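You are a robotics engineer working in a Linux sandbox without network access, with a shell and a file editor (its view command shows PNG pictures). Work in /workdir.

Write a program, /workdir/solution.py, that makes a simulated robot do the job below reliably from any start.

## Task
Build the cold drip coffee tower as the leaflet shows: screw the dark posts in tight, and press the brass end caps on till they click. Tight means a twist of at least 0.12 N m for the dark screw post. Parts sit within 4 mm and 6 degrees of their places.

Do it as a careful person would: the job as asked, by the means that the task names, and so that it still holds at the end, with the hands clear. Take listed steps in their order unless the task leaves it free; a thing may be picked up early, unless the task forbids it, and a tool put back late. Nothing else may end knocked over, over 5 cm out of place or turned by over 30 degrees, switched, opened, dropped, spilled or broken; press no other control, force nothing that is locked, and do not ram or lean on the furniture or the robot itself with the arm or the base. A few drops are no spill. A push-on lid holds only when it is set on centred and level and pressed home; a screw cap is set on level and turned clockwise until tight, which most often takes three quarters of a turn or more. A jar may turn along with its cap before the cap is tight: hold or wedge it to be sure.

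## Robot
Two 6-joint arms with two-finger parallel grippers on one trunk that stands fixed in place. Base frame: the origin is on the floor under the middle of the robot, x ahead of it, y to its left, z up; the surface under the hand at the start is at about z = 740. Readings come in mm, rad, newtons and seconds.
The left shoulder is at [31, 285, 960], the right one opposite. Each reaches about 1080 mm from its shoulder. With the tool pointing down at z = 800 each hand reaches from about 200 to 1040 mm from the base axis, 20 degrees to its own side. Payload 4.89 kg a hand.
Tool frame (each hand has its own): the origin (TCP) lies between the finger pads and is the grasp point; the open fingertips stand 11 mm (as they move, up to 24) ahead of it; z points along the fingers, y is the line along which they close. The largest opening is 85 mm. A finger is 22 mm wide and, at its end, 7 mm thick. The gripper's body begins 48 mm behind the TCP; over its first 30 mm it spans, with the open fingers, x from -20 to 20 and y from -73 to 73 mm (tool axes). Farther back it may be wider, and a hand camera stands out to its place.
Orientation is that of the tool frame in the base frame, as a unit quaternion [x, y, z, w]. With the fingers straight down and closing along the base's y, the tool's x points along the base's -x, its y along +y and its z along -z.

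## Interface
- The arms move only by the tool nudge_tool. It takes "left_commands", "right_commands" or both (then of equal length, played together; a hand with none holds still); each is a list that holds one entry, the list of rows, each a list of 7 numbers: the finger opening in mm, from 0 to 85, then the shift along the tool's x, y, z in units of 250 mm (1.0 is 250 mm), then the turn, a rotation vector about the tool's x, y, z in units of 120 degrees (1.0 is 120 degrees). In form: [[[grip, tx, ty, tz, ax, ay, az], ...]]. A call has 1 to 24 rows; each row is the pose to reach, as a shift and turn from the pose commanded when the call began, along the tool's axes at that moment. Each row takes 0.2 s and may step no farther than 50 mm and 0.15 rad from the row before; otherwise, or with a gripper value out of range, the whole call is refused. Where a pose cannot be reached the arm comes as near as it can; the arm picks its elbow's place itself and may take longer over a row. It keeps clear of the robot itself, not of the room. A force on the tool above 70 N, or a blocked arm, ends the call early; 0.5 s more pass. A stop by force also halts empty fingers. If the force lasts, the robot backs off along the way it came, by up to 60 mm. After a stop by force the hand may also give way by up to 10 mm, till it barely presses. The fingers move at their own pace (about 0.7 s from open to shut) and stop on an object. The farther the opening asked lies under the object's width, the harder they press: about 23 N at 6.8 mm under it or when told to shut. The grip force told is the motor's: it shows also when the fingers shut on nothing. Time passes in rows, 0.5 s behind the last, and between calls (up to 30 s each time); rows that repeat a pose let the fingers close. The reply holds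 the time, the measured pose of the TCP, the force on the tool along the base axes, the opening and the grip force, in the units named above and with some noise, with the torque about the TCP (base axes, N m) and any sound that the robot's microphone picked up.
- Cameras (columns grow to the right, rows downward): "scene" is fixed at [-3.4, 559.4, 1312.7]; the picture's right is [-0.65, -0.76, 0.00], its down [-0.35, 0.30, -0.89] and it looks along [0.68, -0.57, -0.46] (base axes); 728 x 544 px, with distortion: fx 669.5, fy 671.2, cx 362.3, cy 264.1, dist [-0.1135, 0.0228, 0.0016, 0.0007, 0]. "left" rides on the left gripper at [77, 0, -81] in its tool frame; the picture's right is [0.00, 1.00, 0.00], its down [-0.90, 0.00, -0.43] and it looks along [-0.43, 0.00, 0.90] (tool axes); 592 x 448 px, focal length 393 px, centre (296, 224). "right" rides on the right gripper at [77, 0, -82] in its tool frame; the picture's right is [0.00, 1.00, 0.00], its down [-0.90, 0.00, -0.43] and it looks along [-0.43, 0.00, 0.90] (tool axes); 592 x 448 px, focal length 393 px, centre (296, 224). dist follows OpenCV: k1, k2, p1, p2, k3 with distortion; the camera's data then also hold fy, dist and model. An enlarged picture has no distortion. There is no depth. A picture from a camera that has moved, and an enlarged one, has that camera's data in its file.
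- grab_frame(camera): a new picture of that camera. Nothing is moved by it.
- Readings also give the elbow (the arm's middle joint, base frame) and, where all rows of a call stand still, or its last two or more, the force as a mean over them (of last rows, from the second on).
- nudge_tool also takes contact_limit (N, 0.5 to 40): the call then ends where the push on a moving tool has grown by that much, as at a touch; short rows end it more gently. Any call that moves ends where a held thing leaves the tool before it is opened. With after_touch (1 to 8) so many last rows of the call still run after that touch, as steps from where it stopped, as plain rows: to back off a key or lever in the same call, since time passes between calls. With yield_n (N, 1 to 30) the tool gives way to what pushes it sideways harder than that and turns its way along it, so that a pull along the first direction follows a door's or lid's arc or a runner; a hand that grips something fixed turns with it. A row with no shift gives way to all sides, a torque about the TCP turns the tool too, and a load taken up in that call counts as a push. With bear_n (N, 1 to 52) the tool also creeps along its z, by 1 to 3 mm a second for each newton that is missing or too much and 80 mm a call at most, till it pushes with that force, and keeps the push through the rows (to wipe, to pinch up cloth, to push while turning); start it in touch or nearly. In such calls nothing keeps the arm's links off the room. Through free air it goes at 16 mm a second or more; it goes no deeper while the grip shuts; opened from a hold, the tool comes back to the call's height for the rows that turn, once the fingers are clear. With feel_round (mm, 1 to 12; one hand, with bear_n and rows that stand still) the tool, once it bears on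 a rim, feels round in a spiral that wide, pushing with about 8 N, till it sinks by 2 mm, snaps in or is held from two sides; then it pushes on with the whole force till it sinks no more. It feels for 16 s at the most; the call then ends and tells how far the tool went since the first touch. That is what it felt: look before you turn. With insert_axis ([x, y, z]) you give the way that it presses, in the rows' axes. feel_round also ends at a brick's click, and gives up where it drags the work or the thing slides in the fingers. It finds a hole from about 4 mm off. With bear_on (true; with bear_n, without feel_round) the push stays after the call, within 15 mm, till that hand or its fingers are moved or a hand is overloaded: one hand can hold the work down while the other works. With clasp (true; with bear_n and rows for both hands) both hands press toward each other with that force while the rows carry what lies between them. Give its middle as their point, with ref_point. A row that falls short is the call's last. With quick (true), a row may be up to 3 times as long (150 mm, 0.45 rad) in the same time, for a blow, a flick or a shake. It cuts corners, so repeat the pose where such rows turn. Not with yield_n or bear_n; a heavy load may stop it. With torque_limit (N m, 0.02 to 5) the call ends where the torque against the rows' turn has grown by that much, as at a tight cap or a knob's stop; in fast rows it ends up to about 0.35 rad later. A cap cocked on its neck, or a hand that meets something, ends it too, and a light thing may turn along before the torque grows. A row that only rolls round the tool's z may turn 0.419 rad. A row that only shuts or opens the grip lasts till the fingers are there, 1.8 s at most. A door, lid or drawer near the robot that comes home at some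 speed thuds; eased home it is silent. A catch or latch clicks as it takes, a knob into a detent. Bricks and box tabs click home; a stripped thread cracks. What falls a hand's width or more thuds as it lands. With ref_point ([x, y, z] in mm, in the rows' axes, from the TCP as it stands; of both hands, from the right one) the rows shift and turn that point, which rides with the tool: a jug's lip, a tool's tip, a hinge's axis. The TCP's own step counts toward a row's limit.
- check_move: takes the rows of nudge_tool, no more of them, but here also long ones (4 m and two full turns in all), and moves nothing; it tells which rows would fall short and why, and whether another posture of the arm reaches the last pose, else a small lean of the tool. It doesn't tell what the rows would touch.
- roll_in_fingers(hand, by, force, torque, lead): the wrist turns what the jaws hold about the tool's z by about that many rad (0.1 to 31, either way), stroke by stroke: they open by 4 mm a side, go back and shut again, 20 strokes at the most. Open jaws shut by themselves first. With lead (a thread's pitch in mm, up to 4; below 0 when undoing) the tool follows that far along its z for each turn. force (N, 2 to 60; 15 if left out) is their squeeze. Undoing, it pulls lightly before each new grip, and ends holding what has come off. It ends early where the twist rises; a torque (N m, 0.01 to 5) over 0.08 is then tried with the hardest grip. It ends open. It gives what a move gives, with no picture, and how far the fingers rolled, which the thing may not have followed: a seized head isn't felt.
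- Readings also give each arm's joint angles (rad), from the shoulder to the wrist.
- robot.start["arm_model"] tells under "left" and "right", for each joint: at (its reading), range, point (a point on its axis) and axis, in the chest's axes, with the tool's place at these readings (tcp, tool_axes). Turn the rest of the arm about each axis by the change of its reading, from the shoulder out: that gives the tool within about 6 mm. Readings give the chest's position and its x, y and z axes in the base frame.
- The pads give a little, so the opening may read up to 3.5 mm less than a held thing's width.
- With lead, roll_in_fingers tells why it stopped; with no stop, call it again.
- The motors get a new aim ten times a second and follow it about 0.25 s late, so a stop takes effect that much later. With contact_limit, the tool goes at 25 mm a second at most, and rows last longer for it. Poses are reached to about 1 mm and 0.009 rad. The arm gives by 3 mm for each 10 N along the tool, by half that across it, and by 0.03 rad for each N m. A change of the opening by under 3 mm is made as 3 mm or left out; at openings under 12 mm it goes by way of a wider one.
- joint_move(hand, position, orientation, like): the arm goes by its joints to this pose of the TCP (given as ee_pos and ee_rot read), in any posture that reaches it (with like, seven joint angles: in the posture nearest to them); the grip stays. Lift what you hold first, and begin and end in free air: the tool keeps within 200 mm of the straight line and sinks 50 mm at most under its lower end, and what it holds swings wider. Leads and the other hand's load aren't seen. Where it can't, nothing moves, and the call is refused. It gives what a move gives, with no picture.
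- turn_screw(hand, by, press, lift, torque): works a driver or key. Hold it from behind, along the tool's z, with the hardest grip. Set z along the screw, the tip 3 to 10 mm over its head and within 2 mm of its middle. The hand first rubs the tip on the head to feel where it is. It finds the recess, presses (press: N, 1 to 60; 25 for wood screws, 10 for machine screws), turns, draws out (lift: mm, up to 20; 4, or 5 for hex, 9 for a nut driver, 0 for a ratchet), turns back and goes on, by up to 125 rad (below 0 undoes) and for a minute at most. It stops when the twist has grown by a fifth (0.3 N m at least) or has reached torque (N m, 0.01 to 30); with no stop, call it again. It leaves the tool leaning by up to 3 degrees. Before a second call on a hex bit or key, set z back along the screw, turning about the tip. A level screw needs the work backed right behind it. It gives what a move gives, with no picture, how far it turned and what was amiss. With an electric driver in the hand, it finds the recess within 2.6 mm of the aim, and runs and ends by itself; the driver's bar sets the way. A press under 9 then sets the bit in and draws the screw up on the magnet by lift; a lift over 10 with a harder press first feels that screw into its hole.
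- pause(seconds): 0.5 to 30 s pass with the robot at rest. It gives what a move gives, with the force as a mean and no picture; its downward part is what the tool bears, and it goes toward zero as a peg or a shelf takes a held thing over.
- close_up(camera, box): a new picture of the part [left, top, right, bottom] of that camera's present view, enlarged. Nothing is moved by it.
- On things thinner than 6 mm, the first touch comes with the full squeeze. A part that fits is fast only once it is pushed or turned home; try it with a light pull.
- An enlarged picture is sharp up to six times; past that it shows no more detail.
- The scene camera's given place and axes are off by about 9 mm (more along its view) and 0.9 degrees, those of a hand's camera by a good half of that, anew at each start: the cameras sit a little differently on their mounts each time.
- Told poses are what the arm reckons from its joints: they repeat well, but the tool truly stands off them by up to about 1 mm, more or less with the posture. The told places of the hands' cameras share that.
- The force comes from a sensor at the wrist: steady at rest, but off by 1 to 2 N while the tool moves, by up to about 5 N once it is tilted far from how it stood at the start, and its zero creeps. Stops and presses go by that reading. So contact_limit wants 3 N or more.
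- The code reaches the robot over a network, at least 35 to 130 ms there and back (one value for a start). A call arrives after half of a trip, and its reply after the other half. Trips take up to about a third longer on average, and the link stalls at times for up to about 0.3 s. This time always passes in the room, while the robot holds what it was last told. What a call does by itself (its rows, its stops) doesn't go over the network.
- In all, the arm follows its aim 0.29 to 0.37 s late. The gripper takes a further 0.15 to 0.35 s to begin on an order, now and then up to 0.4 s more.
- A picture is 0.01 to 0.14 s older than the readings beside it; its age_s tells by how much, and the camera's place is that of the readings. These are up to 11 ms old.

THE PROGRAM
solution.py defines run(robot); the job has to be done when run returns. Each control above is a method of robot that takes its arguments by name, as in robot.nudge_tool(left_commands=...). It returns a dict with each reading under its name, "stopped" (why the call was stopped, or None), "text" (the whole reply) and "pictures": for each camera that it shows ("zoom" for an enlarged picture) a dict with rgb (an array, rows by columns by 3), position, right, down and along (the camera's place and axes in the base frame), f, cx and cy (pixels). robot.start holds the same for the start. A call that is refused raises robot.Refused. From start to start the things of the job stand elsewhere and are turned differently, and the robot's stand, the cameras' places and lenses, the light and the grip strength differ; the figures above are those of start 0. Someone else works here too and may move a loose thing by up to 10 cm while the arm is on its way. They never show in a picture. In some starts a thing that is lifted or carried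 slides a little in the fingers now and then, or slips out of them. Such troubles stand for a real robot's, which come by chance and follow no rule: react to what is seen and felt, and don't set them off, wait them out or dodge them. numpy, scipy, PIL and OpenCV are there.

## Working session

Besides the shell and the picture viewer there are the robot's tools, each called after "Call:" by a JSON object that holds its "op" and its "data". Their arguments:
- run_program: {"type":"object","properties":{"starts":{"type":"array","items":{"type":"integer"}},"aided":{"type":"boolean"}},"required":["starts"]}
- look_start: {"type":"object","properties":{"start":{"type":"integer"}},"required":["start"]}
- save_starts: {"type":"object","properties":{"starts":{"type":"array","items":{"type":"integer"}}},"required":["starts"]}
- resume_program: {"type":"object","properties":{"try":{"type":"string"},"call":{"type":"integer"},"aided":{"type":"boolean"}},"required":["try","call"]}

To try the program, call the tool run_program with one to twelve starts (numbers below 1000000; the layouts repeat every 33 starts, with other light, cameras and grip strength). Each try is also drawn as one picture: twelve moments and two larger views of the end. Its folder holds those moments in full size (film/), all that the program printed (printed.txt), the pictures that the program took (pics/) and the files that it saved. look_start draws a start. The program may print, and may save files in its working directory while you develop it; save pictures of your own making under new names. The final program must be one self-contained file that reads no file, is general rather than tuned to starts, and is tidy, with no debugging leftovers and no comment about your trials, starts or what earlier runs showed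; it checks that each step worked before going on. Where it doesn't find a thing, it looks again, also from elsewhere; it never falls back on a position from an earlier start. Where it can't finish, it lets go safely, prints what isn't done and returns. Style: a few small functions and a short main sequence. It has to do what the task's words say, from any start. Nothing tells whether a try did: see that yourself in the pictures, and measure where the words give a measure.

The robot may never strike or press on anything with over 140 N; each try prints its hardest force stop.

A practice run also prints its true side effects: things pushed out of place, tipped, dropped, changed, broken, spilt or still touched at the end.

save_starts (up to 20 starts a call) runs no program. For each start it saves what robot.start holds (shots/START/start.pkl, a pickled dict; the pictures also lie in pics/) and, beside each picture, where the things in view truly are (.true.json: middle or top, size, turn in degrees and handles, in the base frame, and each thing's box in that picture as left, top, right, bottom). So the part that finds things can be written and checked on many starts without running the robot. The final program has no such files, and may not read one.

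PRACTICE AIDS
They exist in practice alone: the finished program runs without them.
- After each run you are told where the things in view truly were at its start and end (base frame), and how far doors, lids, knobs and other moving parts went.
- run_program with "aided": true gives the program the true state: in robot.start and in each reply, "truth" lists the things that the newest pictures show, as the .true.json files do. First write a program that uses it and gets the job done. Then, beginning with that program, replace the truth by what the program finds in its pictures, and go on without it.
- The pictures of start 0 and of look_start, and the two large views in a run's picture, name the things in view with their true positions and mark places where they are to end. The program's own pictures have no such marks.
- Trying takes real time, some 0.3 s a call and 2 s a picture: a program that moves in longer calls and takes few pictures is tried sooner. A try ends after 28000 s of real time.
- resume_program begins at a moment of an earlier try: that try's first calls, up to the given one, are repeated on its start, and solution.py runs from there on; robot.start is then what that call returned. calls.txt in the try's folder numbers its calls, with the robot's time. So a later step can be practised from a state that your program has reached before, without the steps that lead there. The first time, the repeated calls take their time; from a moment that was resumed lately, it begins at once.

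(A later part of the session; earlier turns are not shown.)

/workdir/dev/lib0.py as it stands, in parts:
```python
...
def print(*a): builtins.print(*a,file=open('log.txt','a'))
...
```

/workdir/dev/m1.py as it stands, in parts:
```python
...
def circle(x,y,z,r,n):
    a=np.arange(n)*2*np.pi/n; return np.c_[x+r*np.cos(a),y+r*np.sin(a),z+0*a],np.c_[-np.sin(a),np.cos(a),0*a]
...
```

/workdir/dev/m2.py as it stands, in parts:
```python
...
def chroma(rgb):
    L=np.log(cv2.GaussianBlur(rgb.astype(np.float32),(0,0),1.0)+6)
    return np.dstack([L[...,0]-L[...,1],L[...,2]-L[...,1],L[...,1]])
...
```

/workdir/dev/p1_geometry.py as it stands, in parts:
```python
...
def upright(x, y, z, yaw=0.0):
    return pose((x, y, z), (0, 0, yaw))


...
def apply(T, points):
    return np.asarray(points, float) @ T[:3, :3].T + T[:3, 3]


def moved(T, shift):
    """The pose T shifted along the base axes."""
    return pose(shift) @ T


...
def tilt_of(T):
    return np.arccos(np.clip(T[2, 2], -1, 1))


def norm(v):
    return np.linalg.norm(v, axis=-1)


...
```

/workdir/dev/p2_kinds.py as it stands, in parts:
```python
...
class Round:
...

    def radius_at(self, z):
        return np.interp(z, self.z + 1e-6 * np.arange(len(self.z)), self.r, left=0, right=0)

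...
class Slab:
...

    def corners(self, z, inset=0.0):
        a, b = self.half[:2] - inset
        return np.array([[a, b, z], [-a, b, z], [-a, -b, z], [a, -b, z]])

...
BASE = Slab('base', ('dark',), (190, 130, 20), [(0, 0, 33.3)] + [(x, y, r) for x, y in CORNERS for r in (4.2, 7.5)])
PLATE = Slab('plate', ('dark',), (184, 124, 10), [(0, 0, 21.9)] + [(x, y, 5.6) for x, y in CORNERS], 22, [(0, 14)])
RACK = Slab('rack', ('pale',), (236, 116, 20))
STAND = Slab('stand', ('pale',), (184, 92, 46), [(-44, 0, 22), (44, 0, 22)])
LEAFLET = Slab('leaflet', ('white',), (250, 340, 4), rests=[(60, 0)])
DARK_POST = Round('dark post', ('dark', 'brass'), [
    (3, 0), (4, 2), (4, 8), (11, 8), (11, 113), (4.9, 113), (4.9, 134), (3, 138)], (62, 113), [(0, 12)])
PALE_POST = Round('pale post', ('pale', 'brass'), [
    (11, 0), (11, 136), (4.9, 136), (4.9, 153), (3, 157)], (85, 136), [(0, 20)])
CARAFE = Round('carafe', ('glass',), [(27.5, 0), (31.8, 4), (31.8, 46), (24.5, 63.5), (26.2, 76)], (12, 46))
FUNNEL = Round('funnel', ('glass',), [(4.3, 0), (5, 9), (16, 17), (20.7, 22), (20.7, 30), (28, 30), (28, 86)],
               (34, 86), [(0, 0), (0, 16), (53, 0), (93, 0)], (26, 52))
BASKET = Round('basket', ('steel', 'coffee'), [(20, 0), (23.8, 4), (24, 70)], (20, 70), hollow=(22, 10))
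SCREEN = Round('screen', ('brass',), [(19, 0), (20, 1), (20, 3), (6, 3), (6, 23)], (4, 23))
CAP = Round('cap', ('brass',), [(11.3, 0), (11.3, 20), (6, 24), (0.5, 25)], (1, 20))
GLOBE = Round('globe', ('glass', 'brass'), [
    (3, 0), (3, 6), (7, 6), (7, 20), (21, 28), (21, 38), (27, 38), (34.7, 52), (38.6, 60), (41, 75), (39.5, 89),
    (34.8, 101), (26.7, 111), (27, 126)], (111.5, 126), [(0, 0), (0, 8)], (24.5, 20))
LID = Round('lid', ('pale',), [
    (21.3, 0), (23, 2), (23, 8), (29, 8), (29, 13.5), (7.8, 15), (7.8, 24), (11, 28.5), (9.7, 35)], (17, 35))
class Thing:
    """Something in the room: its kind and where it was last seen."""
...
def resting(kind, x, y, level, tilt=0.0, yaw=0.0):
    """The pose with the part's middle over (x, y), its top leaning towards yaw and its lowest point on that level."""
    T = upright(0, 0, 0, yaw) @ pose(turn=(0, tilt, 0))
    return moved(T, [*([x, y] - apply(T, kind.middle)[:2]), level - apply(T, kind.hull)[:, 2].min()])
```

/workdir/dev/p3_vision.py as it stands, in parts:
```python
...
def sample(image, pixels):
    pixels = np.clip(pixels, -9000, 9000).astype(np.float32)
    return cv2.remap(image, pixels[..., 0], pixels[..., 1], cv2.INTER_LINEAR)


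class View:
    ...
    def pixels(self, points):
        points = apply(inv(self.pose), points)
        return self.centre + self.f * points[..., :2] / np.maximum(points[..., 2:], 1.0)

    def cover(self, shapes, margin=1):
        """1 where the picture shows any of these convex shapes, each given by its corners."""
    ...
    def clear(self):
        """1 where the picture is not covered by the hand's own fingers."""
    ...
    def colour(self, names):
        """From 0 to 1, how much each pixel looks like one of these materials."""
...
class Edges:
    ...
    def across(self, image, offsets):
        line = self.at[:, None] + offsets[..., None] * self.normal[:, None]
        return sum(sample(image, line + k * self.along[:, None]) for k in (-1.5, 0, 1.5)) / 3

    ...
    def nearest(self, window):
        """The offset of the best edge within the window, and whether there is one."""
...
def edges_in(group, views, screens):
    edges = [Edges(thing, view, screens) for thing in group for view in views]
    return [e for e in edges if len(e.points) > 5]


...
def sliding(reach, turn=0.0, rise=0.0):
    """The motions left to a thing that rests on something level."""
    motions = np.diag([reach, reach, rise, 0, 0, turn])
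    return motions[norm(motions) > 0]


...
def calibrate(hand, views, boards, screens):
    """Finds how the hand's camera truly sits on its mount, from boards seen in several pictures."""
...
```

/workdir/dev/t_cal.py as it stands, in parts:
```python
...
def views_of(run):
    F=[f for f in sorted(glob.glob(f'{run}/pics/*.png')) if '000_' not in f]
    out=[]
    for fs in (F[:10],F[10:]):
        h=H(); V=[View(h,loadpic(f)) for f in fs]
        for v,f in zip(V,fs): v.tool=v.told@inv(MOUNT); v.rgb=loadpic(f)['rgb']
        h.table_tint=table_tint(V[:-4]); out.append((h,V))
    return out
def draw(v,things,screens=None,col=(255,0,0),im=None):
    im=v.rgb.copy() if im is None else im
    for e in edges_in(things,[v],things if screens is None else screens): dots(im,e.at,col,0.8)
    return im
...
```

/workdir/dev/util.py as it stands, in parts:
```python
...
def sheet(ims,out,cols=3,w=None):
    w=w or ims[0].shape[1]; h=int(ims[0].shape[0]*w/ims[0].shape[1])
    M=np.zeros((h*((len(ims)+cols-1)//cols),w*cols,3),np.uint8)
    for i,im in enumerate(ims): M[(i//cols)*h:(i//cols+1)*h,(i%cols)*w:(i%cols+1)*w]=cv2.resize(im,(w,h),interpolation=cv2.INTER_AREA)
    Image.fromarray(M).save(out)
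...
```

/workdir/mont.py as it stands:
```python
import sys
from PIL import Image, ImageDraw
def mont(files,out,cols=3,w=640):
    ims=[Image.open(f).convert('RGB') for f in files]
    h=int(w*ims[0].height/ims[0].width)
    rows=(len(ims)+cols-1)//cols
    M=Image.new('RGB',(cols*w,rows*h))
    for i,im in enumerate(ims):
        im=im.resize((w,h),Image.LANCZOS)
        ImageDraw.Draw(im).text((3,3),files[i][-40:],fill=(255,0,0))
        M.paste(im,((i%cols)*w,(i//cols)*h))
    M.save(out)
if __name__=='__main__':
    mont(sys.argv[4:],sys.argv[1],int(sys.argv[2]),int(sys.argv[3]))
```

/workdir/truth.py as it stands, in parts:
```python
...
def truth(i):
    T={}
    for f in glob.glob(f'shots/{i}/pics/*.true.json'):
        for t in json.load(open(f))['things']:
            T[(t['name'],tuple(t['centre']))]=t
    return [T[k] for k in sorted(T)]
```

View /workdir/pics/m.png

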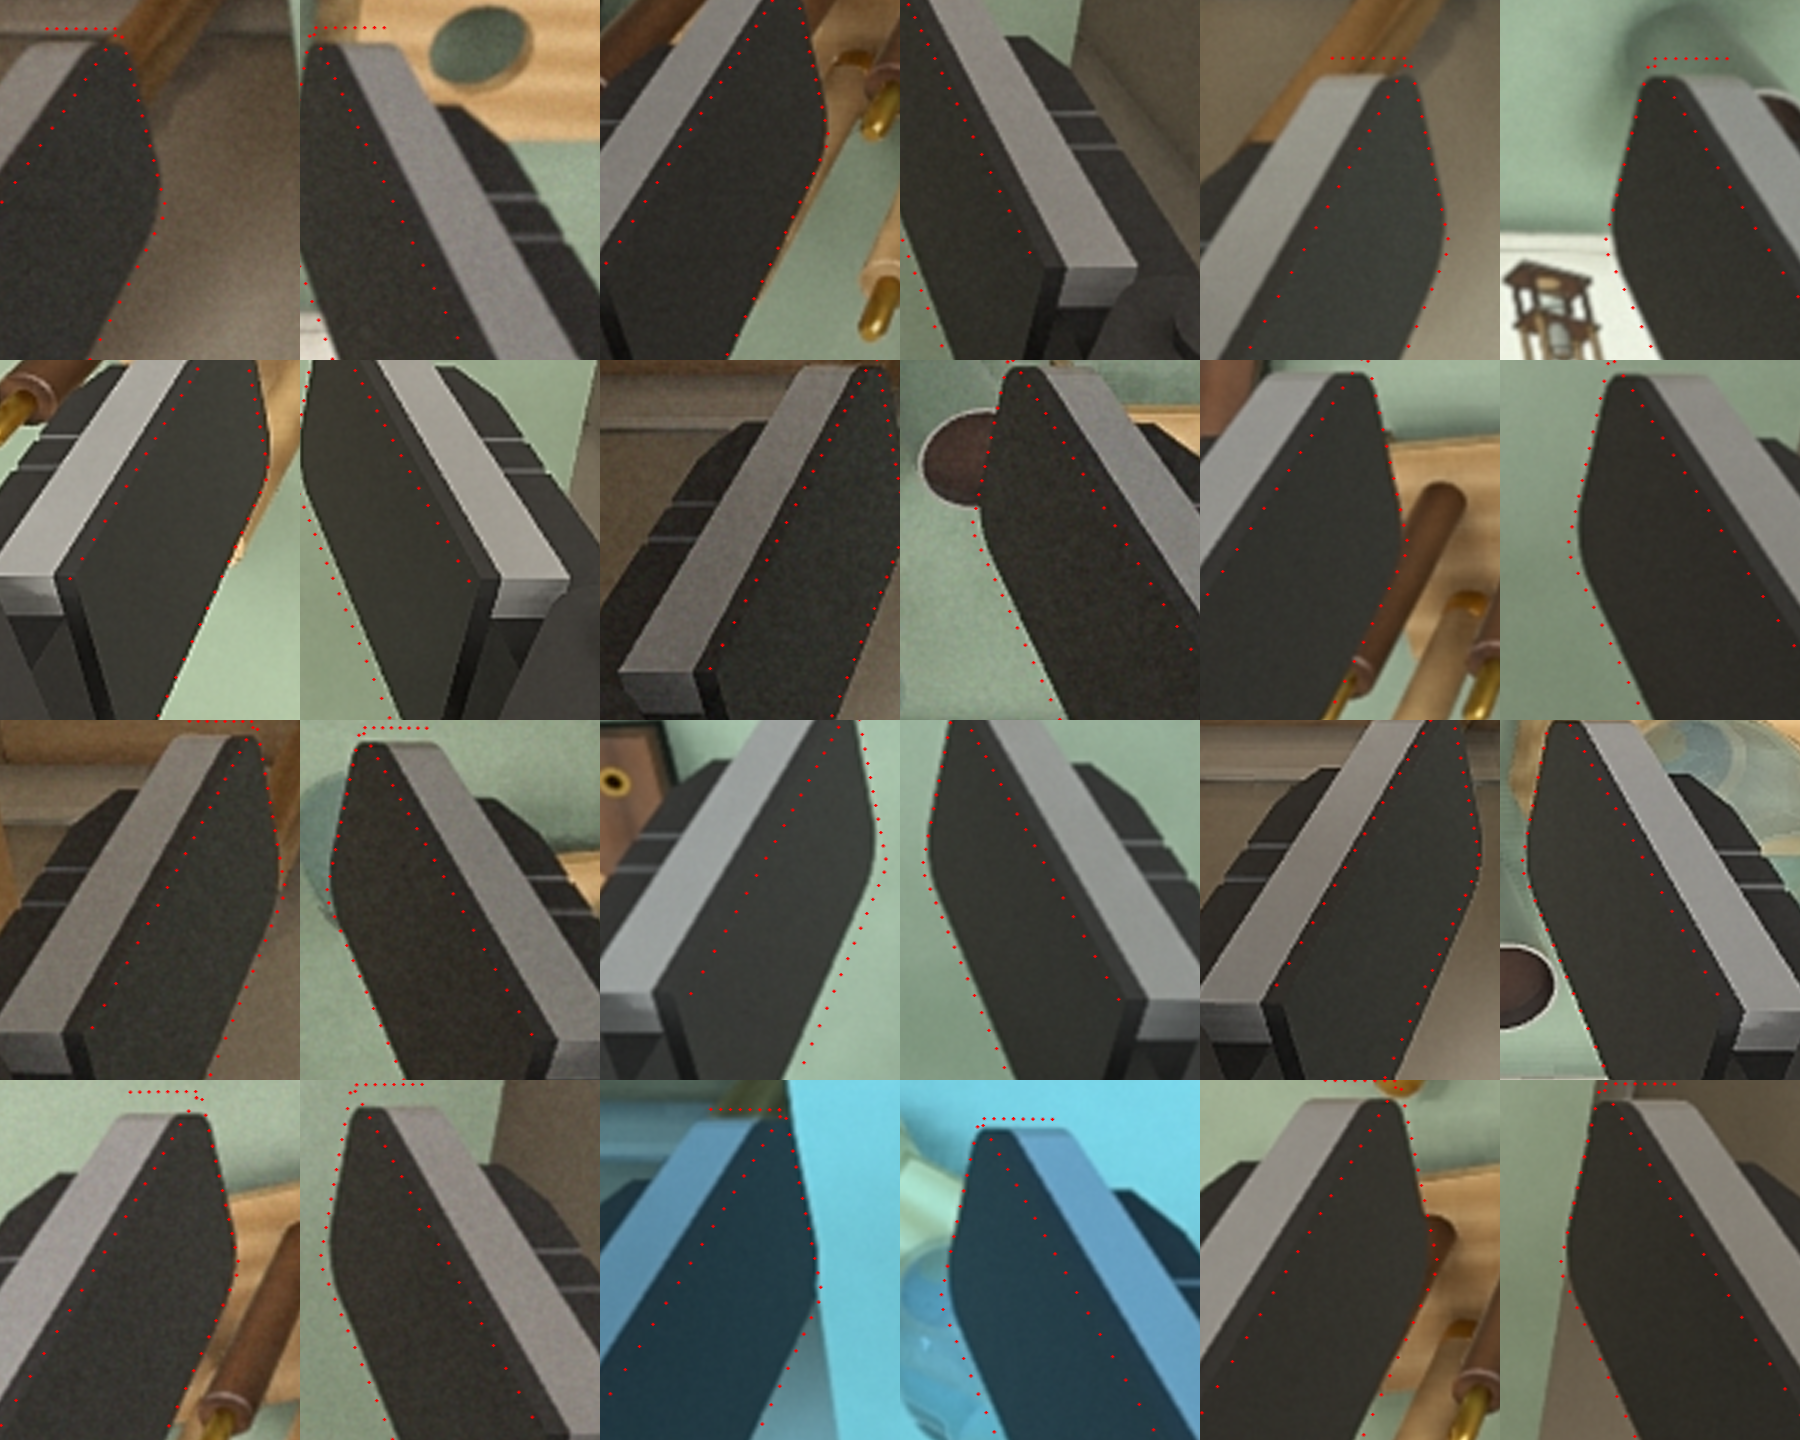

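```bash
cd /workdir; cat > dev/p4_search.py <<'EOF'


# ---------------------------------------------------------------- searching the table

CELL = 4.0
GRID_CORNER, GRID_SIZE = np.array([360.0, -860.0]), (220, 420)


def layer(views, images, z):
    """The mean of the images over a level grid at that height; rows run along y and columns along x."""
    grid = np.array([[CELL, 0, GRID_CORNER[0]], [0, CELL, GRID_CORNER[1]], [0, 0, z], [0, 0, 1]])
    total = np.zeros((*GRID_SIZE[::-1], 2), np.float32)
    for view, image in zip(views, images):
        lens = np.c_[np.diag([view.f, view.f, 0])[:, :2], [*view.centre, 1]]
        total += cv2.warpPerspective(image, lens @ (inv(view.pose) @ grid)[:3], GRID_SIZE,
                                     flags=cv2.INTER_LINEAR | cv2.WARP_INVERSE_MAP)
    return total[..., 0] / (total[..., 1] + 0.4)


def weighted(view, image):
    return cv2.blur(np.dstack([image, view.clear()]), (3, 3))


def table_top(views):
    """The corners of the table."""
    green = layer(views, [weighted(v, v.colour(('table',))) for v in views], TABLE) > 0.4
    green = ndimage.binary_opening(green, iterations=2)
    labels = ndimage.label(green)[0]
    cells = np.argwhere(labels == np.bincount(labels[green]).argmax())[:, ::-1]
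    return np.c_[GRID_CORNER + CELL * cv2.boxPoints(cv2.minAreaRect(cells.astype(np.float32))), np.full(4, TABLE)]


def signs_of(kind, view, table, known):
    """Per pixel: 1 for the kind's colour where no known thing accounts for it, -1 for bare table."""
    alike = [t for t in known if {*t.kind.colours} & {*kind.colours} or t.kind is LEAFLET]
    free = 1 - view.cover([apply(t.pose, t.kind.hull) for t in alike], 2)
    if {'dark', 'pale'} & {*kind.colours}:
        free *= view.cover([table])
    return view.colour(kind.colours) * free - view.colour(('table',))


def probes(kind, count=70):
    """Points just inside the part and points just outside it."""
    low, high = kind.hull.min(0), kind.hull.max(0)
    points = np.random.default_rng(0).uniform(low - 12, high + 12, (9000, 3))
    gap = kind.gap(points)
    return points[(gap > -7) & (gap < -1)][:count], points[(gap > 5) & (gap < 12)][:2 * count]


def likely_places(kind, views, signs, rests):
    """(score, pose) for the places where the part's shape fits the signs best."""
    layers, places, (inner, outer) = {}, [], probes(kind)

    def mean_over(points):
        total = np.zeros(GRID_SIZE[::-1], np.float32)
        for x, y, z in np.rint(points / CELL).astype(int):
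            if z not in layers:
                layers[z] = np.pad(layer(views, signs, z * CELL), 60)
            total += layers[z][60 + y:60 + y + GRID_SIZE[1], 60 + x:60 + x + GRID_SIZE[0]]
        return total / len(points)

    for tilt, level in rests:
        for yaw in kind.yaws(tilt):
            T = resting(kind, 0, 0, level, tilt * DEG, yaw)
            around = apply(T, outer)
            around = around[(around[:, 2] > level) & (around[:, 2] < apply(T, kind.hull)[:, 2].max())]
            score = (mean_over(apply(T, inner)) - mean_over(around)) / 2
            for _ in range(4):
                row, column = np.unravel_index(score.argmax(), score.shape)
                places.append((score[row, column], moved(T, [*(GRID_CORNER + CELL * np.array([column, row])), 0])))
                cv2.circle(score, (int(column), int(row)), 6, -1, -1)
    return sorted(places, key=lambda place: -place[0])


def leeway(thing, reach):
    """The small motions by which a resting thing may differ from a guess."""
    turns = len(thing.kind.yaws(round(tilt_of(thing.pose) / DEG))) > 1
    return sliding(reach, 10 * DEG * turns, 1.0)


def match(thing, views, signs, screens):
    """How well the pictures show the thing just there: about 1 if clearly, about 0 if not at all."""
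    scores = []
    for view, sign in zip(views, signs):
        for e in edges_in([thing], [view], screens):
            miss, found = e.nearest(2)
            depth, sharp = 1 + 2 * norm(e.gradient)[:, None], found & (abs(miss) < 1.2)
            inside, outside = (e.across(sign[..., 0], d)[:, 0] for d in (-depth, depth))
            scores.append(0.6 * sharp + 0.4 * np.where(e.outline, inside - np.maximum(outside, 0), sharp))
    scores = np.concatenate([np.zeros(20), *scores])
    return scores.mean()


def find(kind, views, table, known, rests, tries=6):
    """(score, thing) for the best place of one more part of that kind."""
    signs = [weighted(v, signs_of(kind, v, table, known)) for v in views]
    found = []
    for shape, where in likely_places(kind, views, signs, rests):
        thing = Thing(kind, where)
        if len(found) == tries:
            break
        if all(norm(apply(where, kind.hull[:1]) - apply(old, kind.hull[:1])) > 10 for _, _, old in found):
            fit([thing], views, known, leeway(thing, 8))
            found.append((shape + match(thing, views, signs, known), thing, where))
            thing.note = shape
    return max(found, key=lambda f: f[0])[:2]
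EOF
python - <<'EOF'
import re
s=open('/workdir/dev/p2_kinds.py').read()
s=s.replace('''    def radius_at(self, z):''','''    def yaws(self, tilt):
        return np.arange(0, 360, 360 if tilt % 180 == 0 else 15) * DEG

    def radius_at(self, z):''')
s=s.replace('''    def corners(self, z, inset=0.0):''','''    def yaws(self, tilt):
        return np.arange(-90, 90, 6) * DEG

    def corners(self, z, inset=0.0):''')
open('/workdir/dev/p2_kinds.py','w').write(s)
EOF
cat > dev/t_find.py <<'EOF'
exec(open('dev/t_cal.py').read().split("if __name__")[0]); exec(open('dev/p4_search.py').read())
NAMES={'base':'tower base','plate':'tower plate','dark post':'dark screw','pale post':'pale long','cap':'end cap','lid':'lid','globe':'water globe'}
def cmp(t,T):
    c=[x for x in T if NAMES.get(t.kind.name,t.kind.name) in x['name']]
    if not c: return ''
    d=min((t.middle-x['centre'] for x in c),key=norm)
    return '' if norm(d)<3.5 else ' !%.0f'%norm(d)
if __name__=='__main__':
  for s in map(int,sys.argv[1:]):
    T=truth(s%33); HV=views_of(f'runs/007_start{s}'); V=HV[0][1][:6]+HV[1][1][:4]
    t0=time.time(); table=table_top(V); known=[]; out=[]
    def add(kind):
        sc,t=find(kind,V,table,known,[(a,TABLE+b) for a,b in kind.rests]); known.append(t); t.sc=sc
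    for k in (PLATE,PLATE,BASE): add(k)
    for h,W in HV: calibrate(h,W,known,known)
    table=table_top(V)
    for k in (RACK,STAND,GLOBE,FUNNEL,CARAFE,BASKET,LID,*[DARK_POST]*4,*[PALE_POST]*4,SCREEN,*[CAP]*4): add(k)
    print(s,'%.0fs'%(time.time()-t0),table[:,0].round(),table[:,1].round(),' '.join('%s %.2f/%.2f%s'%(t.kind.name[:4],t.note,t.sc-t.note,cmp(t,T)) for t in known))
    sheet([draw(v,known) for v in V],f'pics/f{s}.png',4,480)
EOF
python dev/t_find.py 104 102
```

```text
104 21s [ 432. 1128. 1128.  432.] [-680. -680.  676.  676.] plat 0.82/0.50 plat 0.81/0.42 base 0.76/0.51 rack 0.56/0.67 stan 0.43/0.70 glob 0.24/0.17 !312 funn 0.37/0.16 !497 cara 0.20/0.45 bask 0.30/0.45 lid 0.54/0.81 dark 0.27/0.78 dark 0.27/0.69 !112 dark 0.23/0.68 !56 dark 0.22/0.72 pale 0.26/0.63 pale 0.20/0.68 pale 0.19/0.59 pale 0.19/0.23 !296 scre 0.63/0.84 cap 0.71/0.54 !165 cap 0.67/0.55 cap 0.66/0.48 !127 cap 0.61/0.52 !121
102 21s [ 532.  532. 1228. 1228.] [ 576. -780. -780.  576.] plat 0.80/0.48 plat 0.75/0.39 base 0.67/0.42 rack 0.44/0.18 stan 0.36/0.73 glob 0.31/0.04 !390 funn 0.40/0.24 !596 cara 0.19/0.51 bask 0.27/0.51 lid 0.52/0.77 dark 0.21/0.66 !113 dark 0.26/0.13 !262 dark 0.16/0.68 dark 0.17/0.48 !58 pale 0.29/0.71 pale 0.28/0.66 pale 0.25/0.68 pale 0.16/0.11 !144 scre 0.57/0.88 cap 0.73/0.54 !58 cap 0.56/0.55 !56 cap 0.40/0.44 !58 cap 0.40/0.44 !58
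```

View /workdir/pics/f104.png

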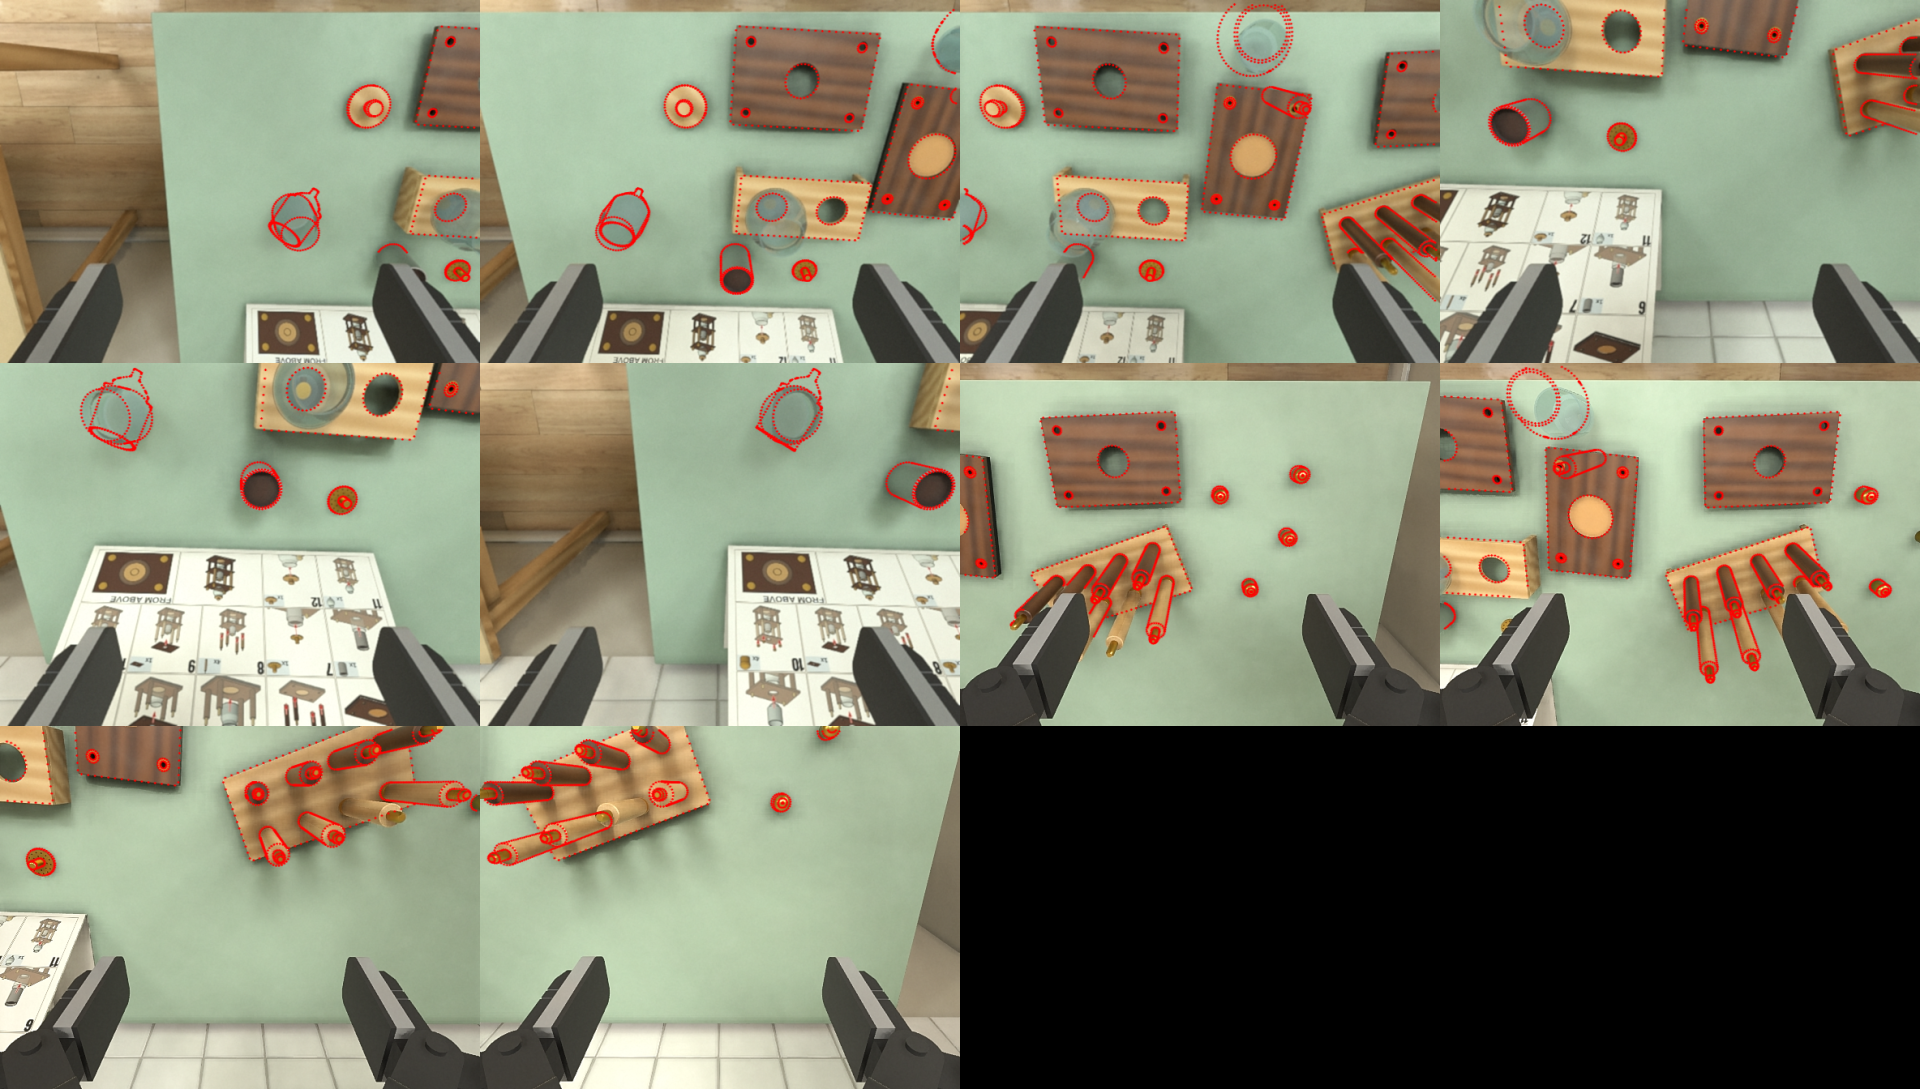

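View /workdir/pics/f102.png

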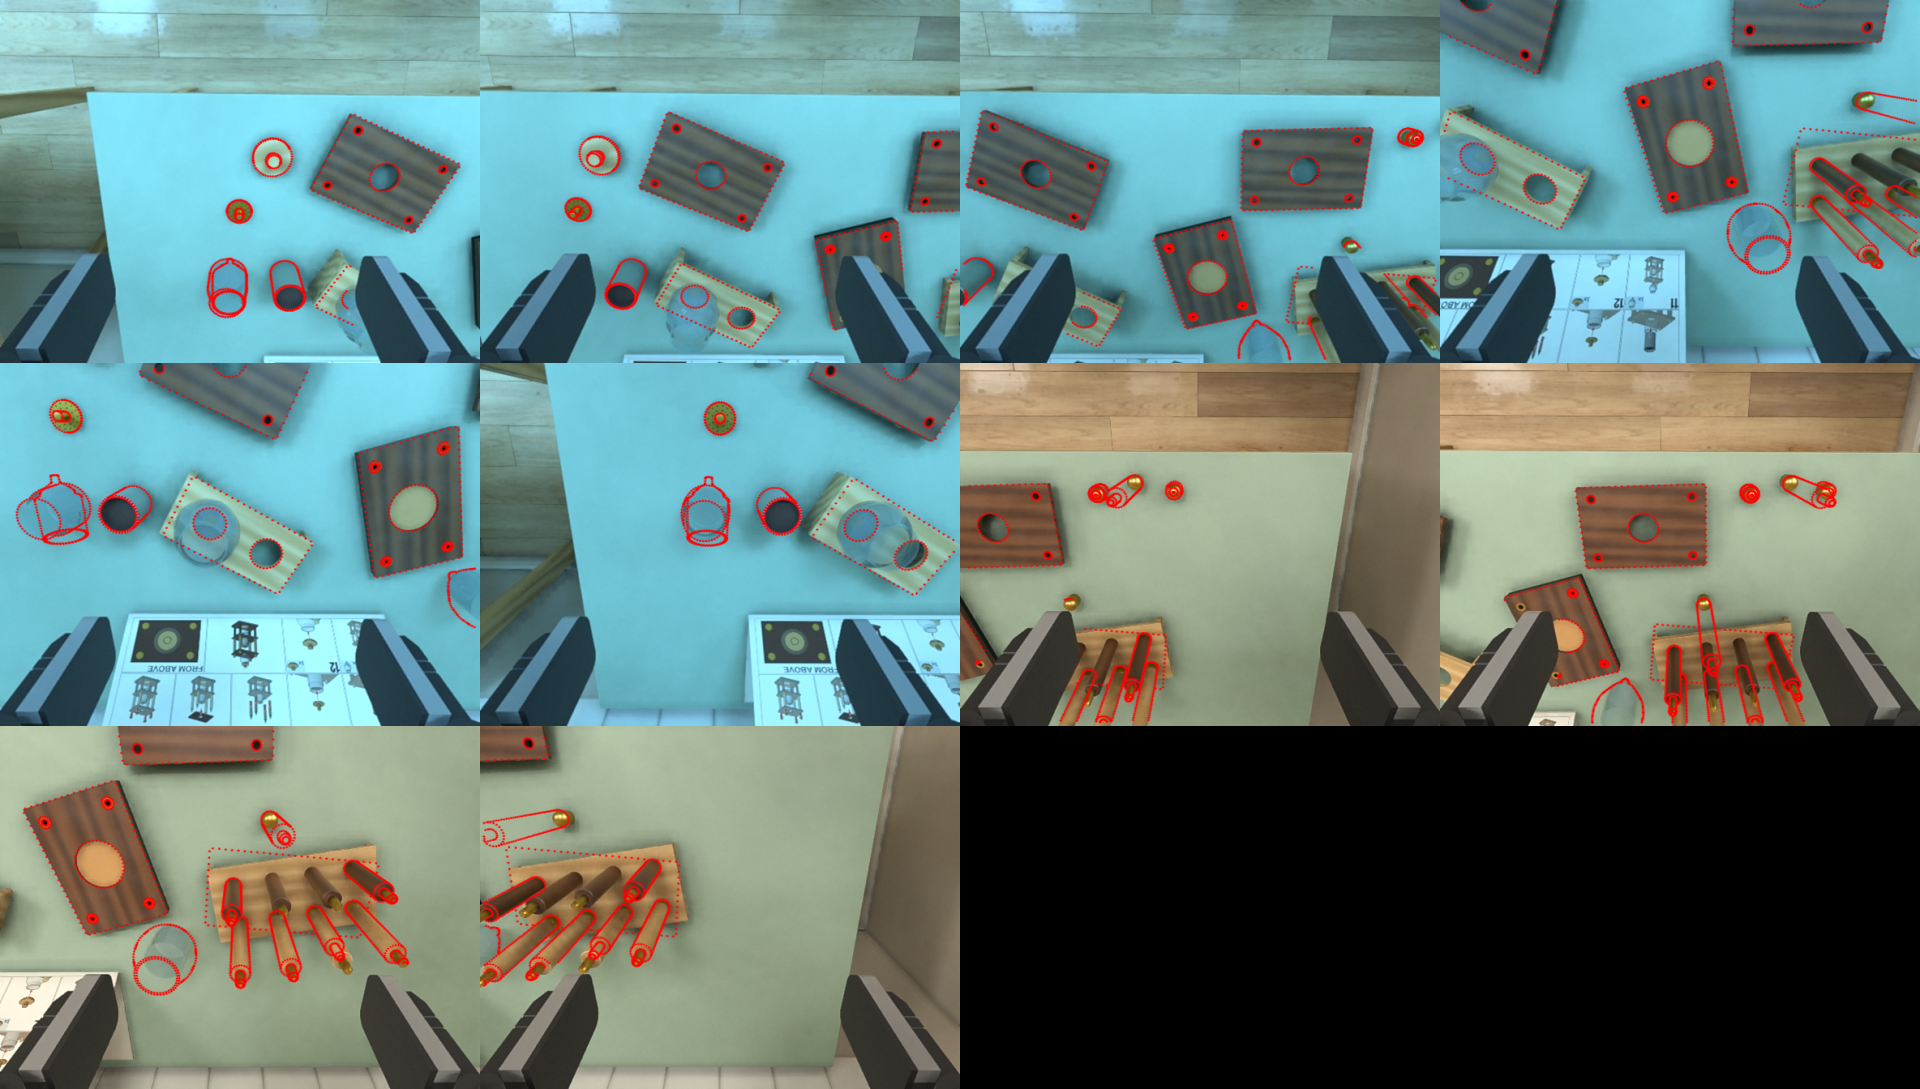

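```bash
cd /workdir; cat > dev/t_leaf.py <<'EOF'
exec(open('dev/t_cal.py').read().split("if __name__")[0]); exec(open('dev/p4_search.py').read())
for s in (104,102,100,107,110):
    HV=views_of(f'runs/007_start{s}'); V=HV[0][1][:6]; h=HV[0][0]
    T=truth(s%33)
    th=[Thing(BASE if 'base' in t['name'] else PLATE,upright(t['centre'][0],t['centre'][1],t['foot_top_z'][0],(t['yaw'])*DEG)) for t in T if 'base' in t['name'] or 'plate' in t['name']]
    calibrate(h,HV[0][1],th,th)
    L=layer(V,[weighted(v,v.colour(('white',))) for v in V],742)>0.3
    L[:,:120]=0
    L=ndimage.binary_opening(ndimage.binary_closing(L,iterations=3),iterations=3); lab=ndimage.label(L)[0]; c=np.argwhere(lab==np.bincount(lab[L]).argmax())[:,::-1]*CELL+GRID_CORNER
    x0=c[:,0].min(); f=c[c[:,0]<x0+14]; yc=(f[:,1].min()+f[:,1].max())/2
    best=[]
    for tl in np.arange(20,80,2.5):
      for dx in range(-12,13,3):
        a,b=np.meshgrid(np.arange(10,110,1.),np.arange(-120,120,1.))
        P=np.dstack([x0+dx+a*np.cos(tl*DEG),yc+b,740+a*np.sin(tl*DEG)])
        I=[(sample(v.chroma[...,2].copy(),v.pixels(P)),sample(v.clear(),v.pixels(P))>.99) for v in V]
        sc=[np.corrcoef(A[m&n],B[m&n])[0,1] for i,(A,m) in enumerate(I) for B,n in I[:i] if (m&n).sum()>4000]
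        best.append((np.mean(sc).round(2),tl,dx))
    print(s,x0,f[:,1].min(),f[:,1].max(),max(best),table_top(V)[:,0].max())
EOF
python dev/t_leaf.py; python mont.py pics/m.png 2 728 runs/007_start104/pics/000_scene.png runs/007_start102/pics/000_scene.png
```

```text
104 904.0 -448.0 -136.0 (np.float64(0.98), np.float64(60.0), -3) 1123.9999389648438
102 1016.0 -388.0 -88.0 (np.float64(0.98), np.float64(60.0), -6) 1228.0
100 876.0 -516.0 -276.0 (np.float64(0.87), np.float64(62.5), 3) 1175.9998779296875
107 1004.0 -356.0 -96.0 (np.float64(0.98), np.float64(62.5), 0) 1228.0
110 1056.0 -464.0 -48.0 (np.float64(0.98), np.float64(62.5), 0) 1236.0
```

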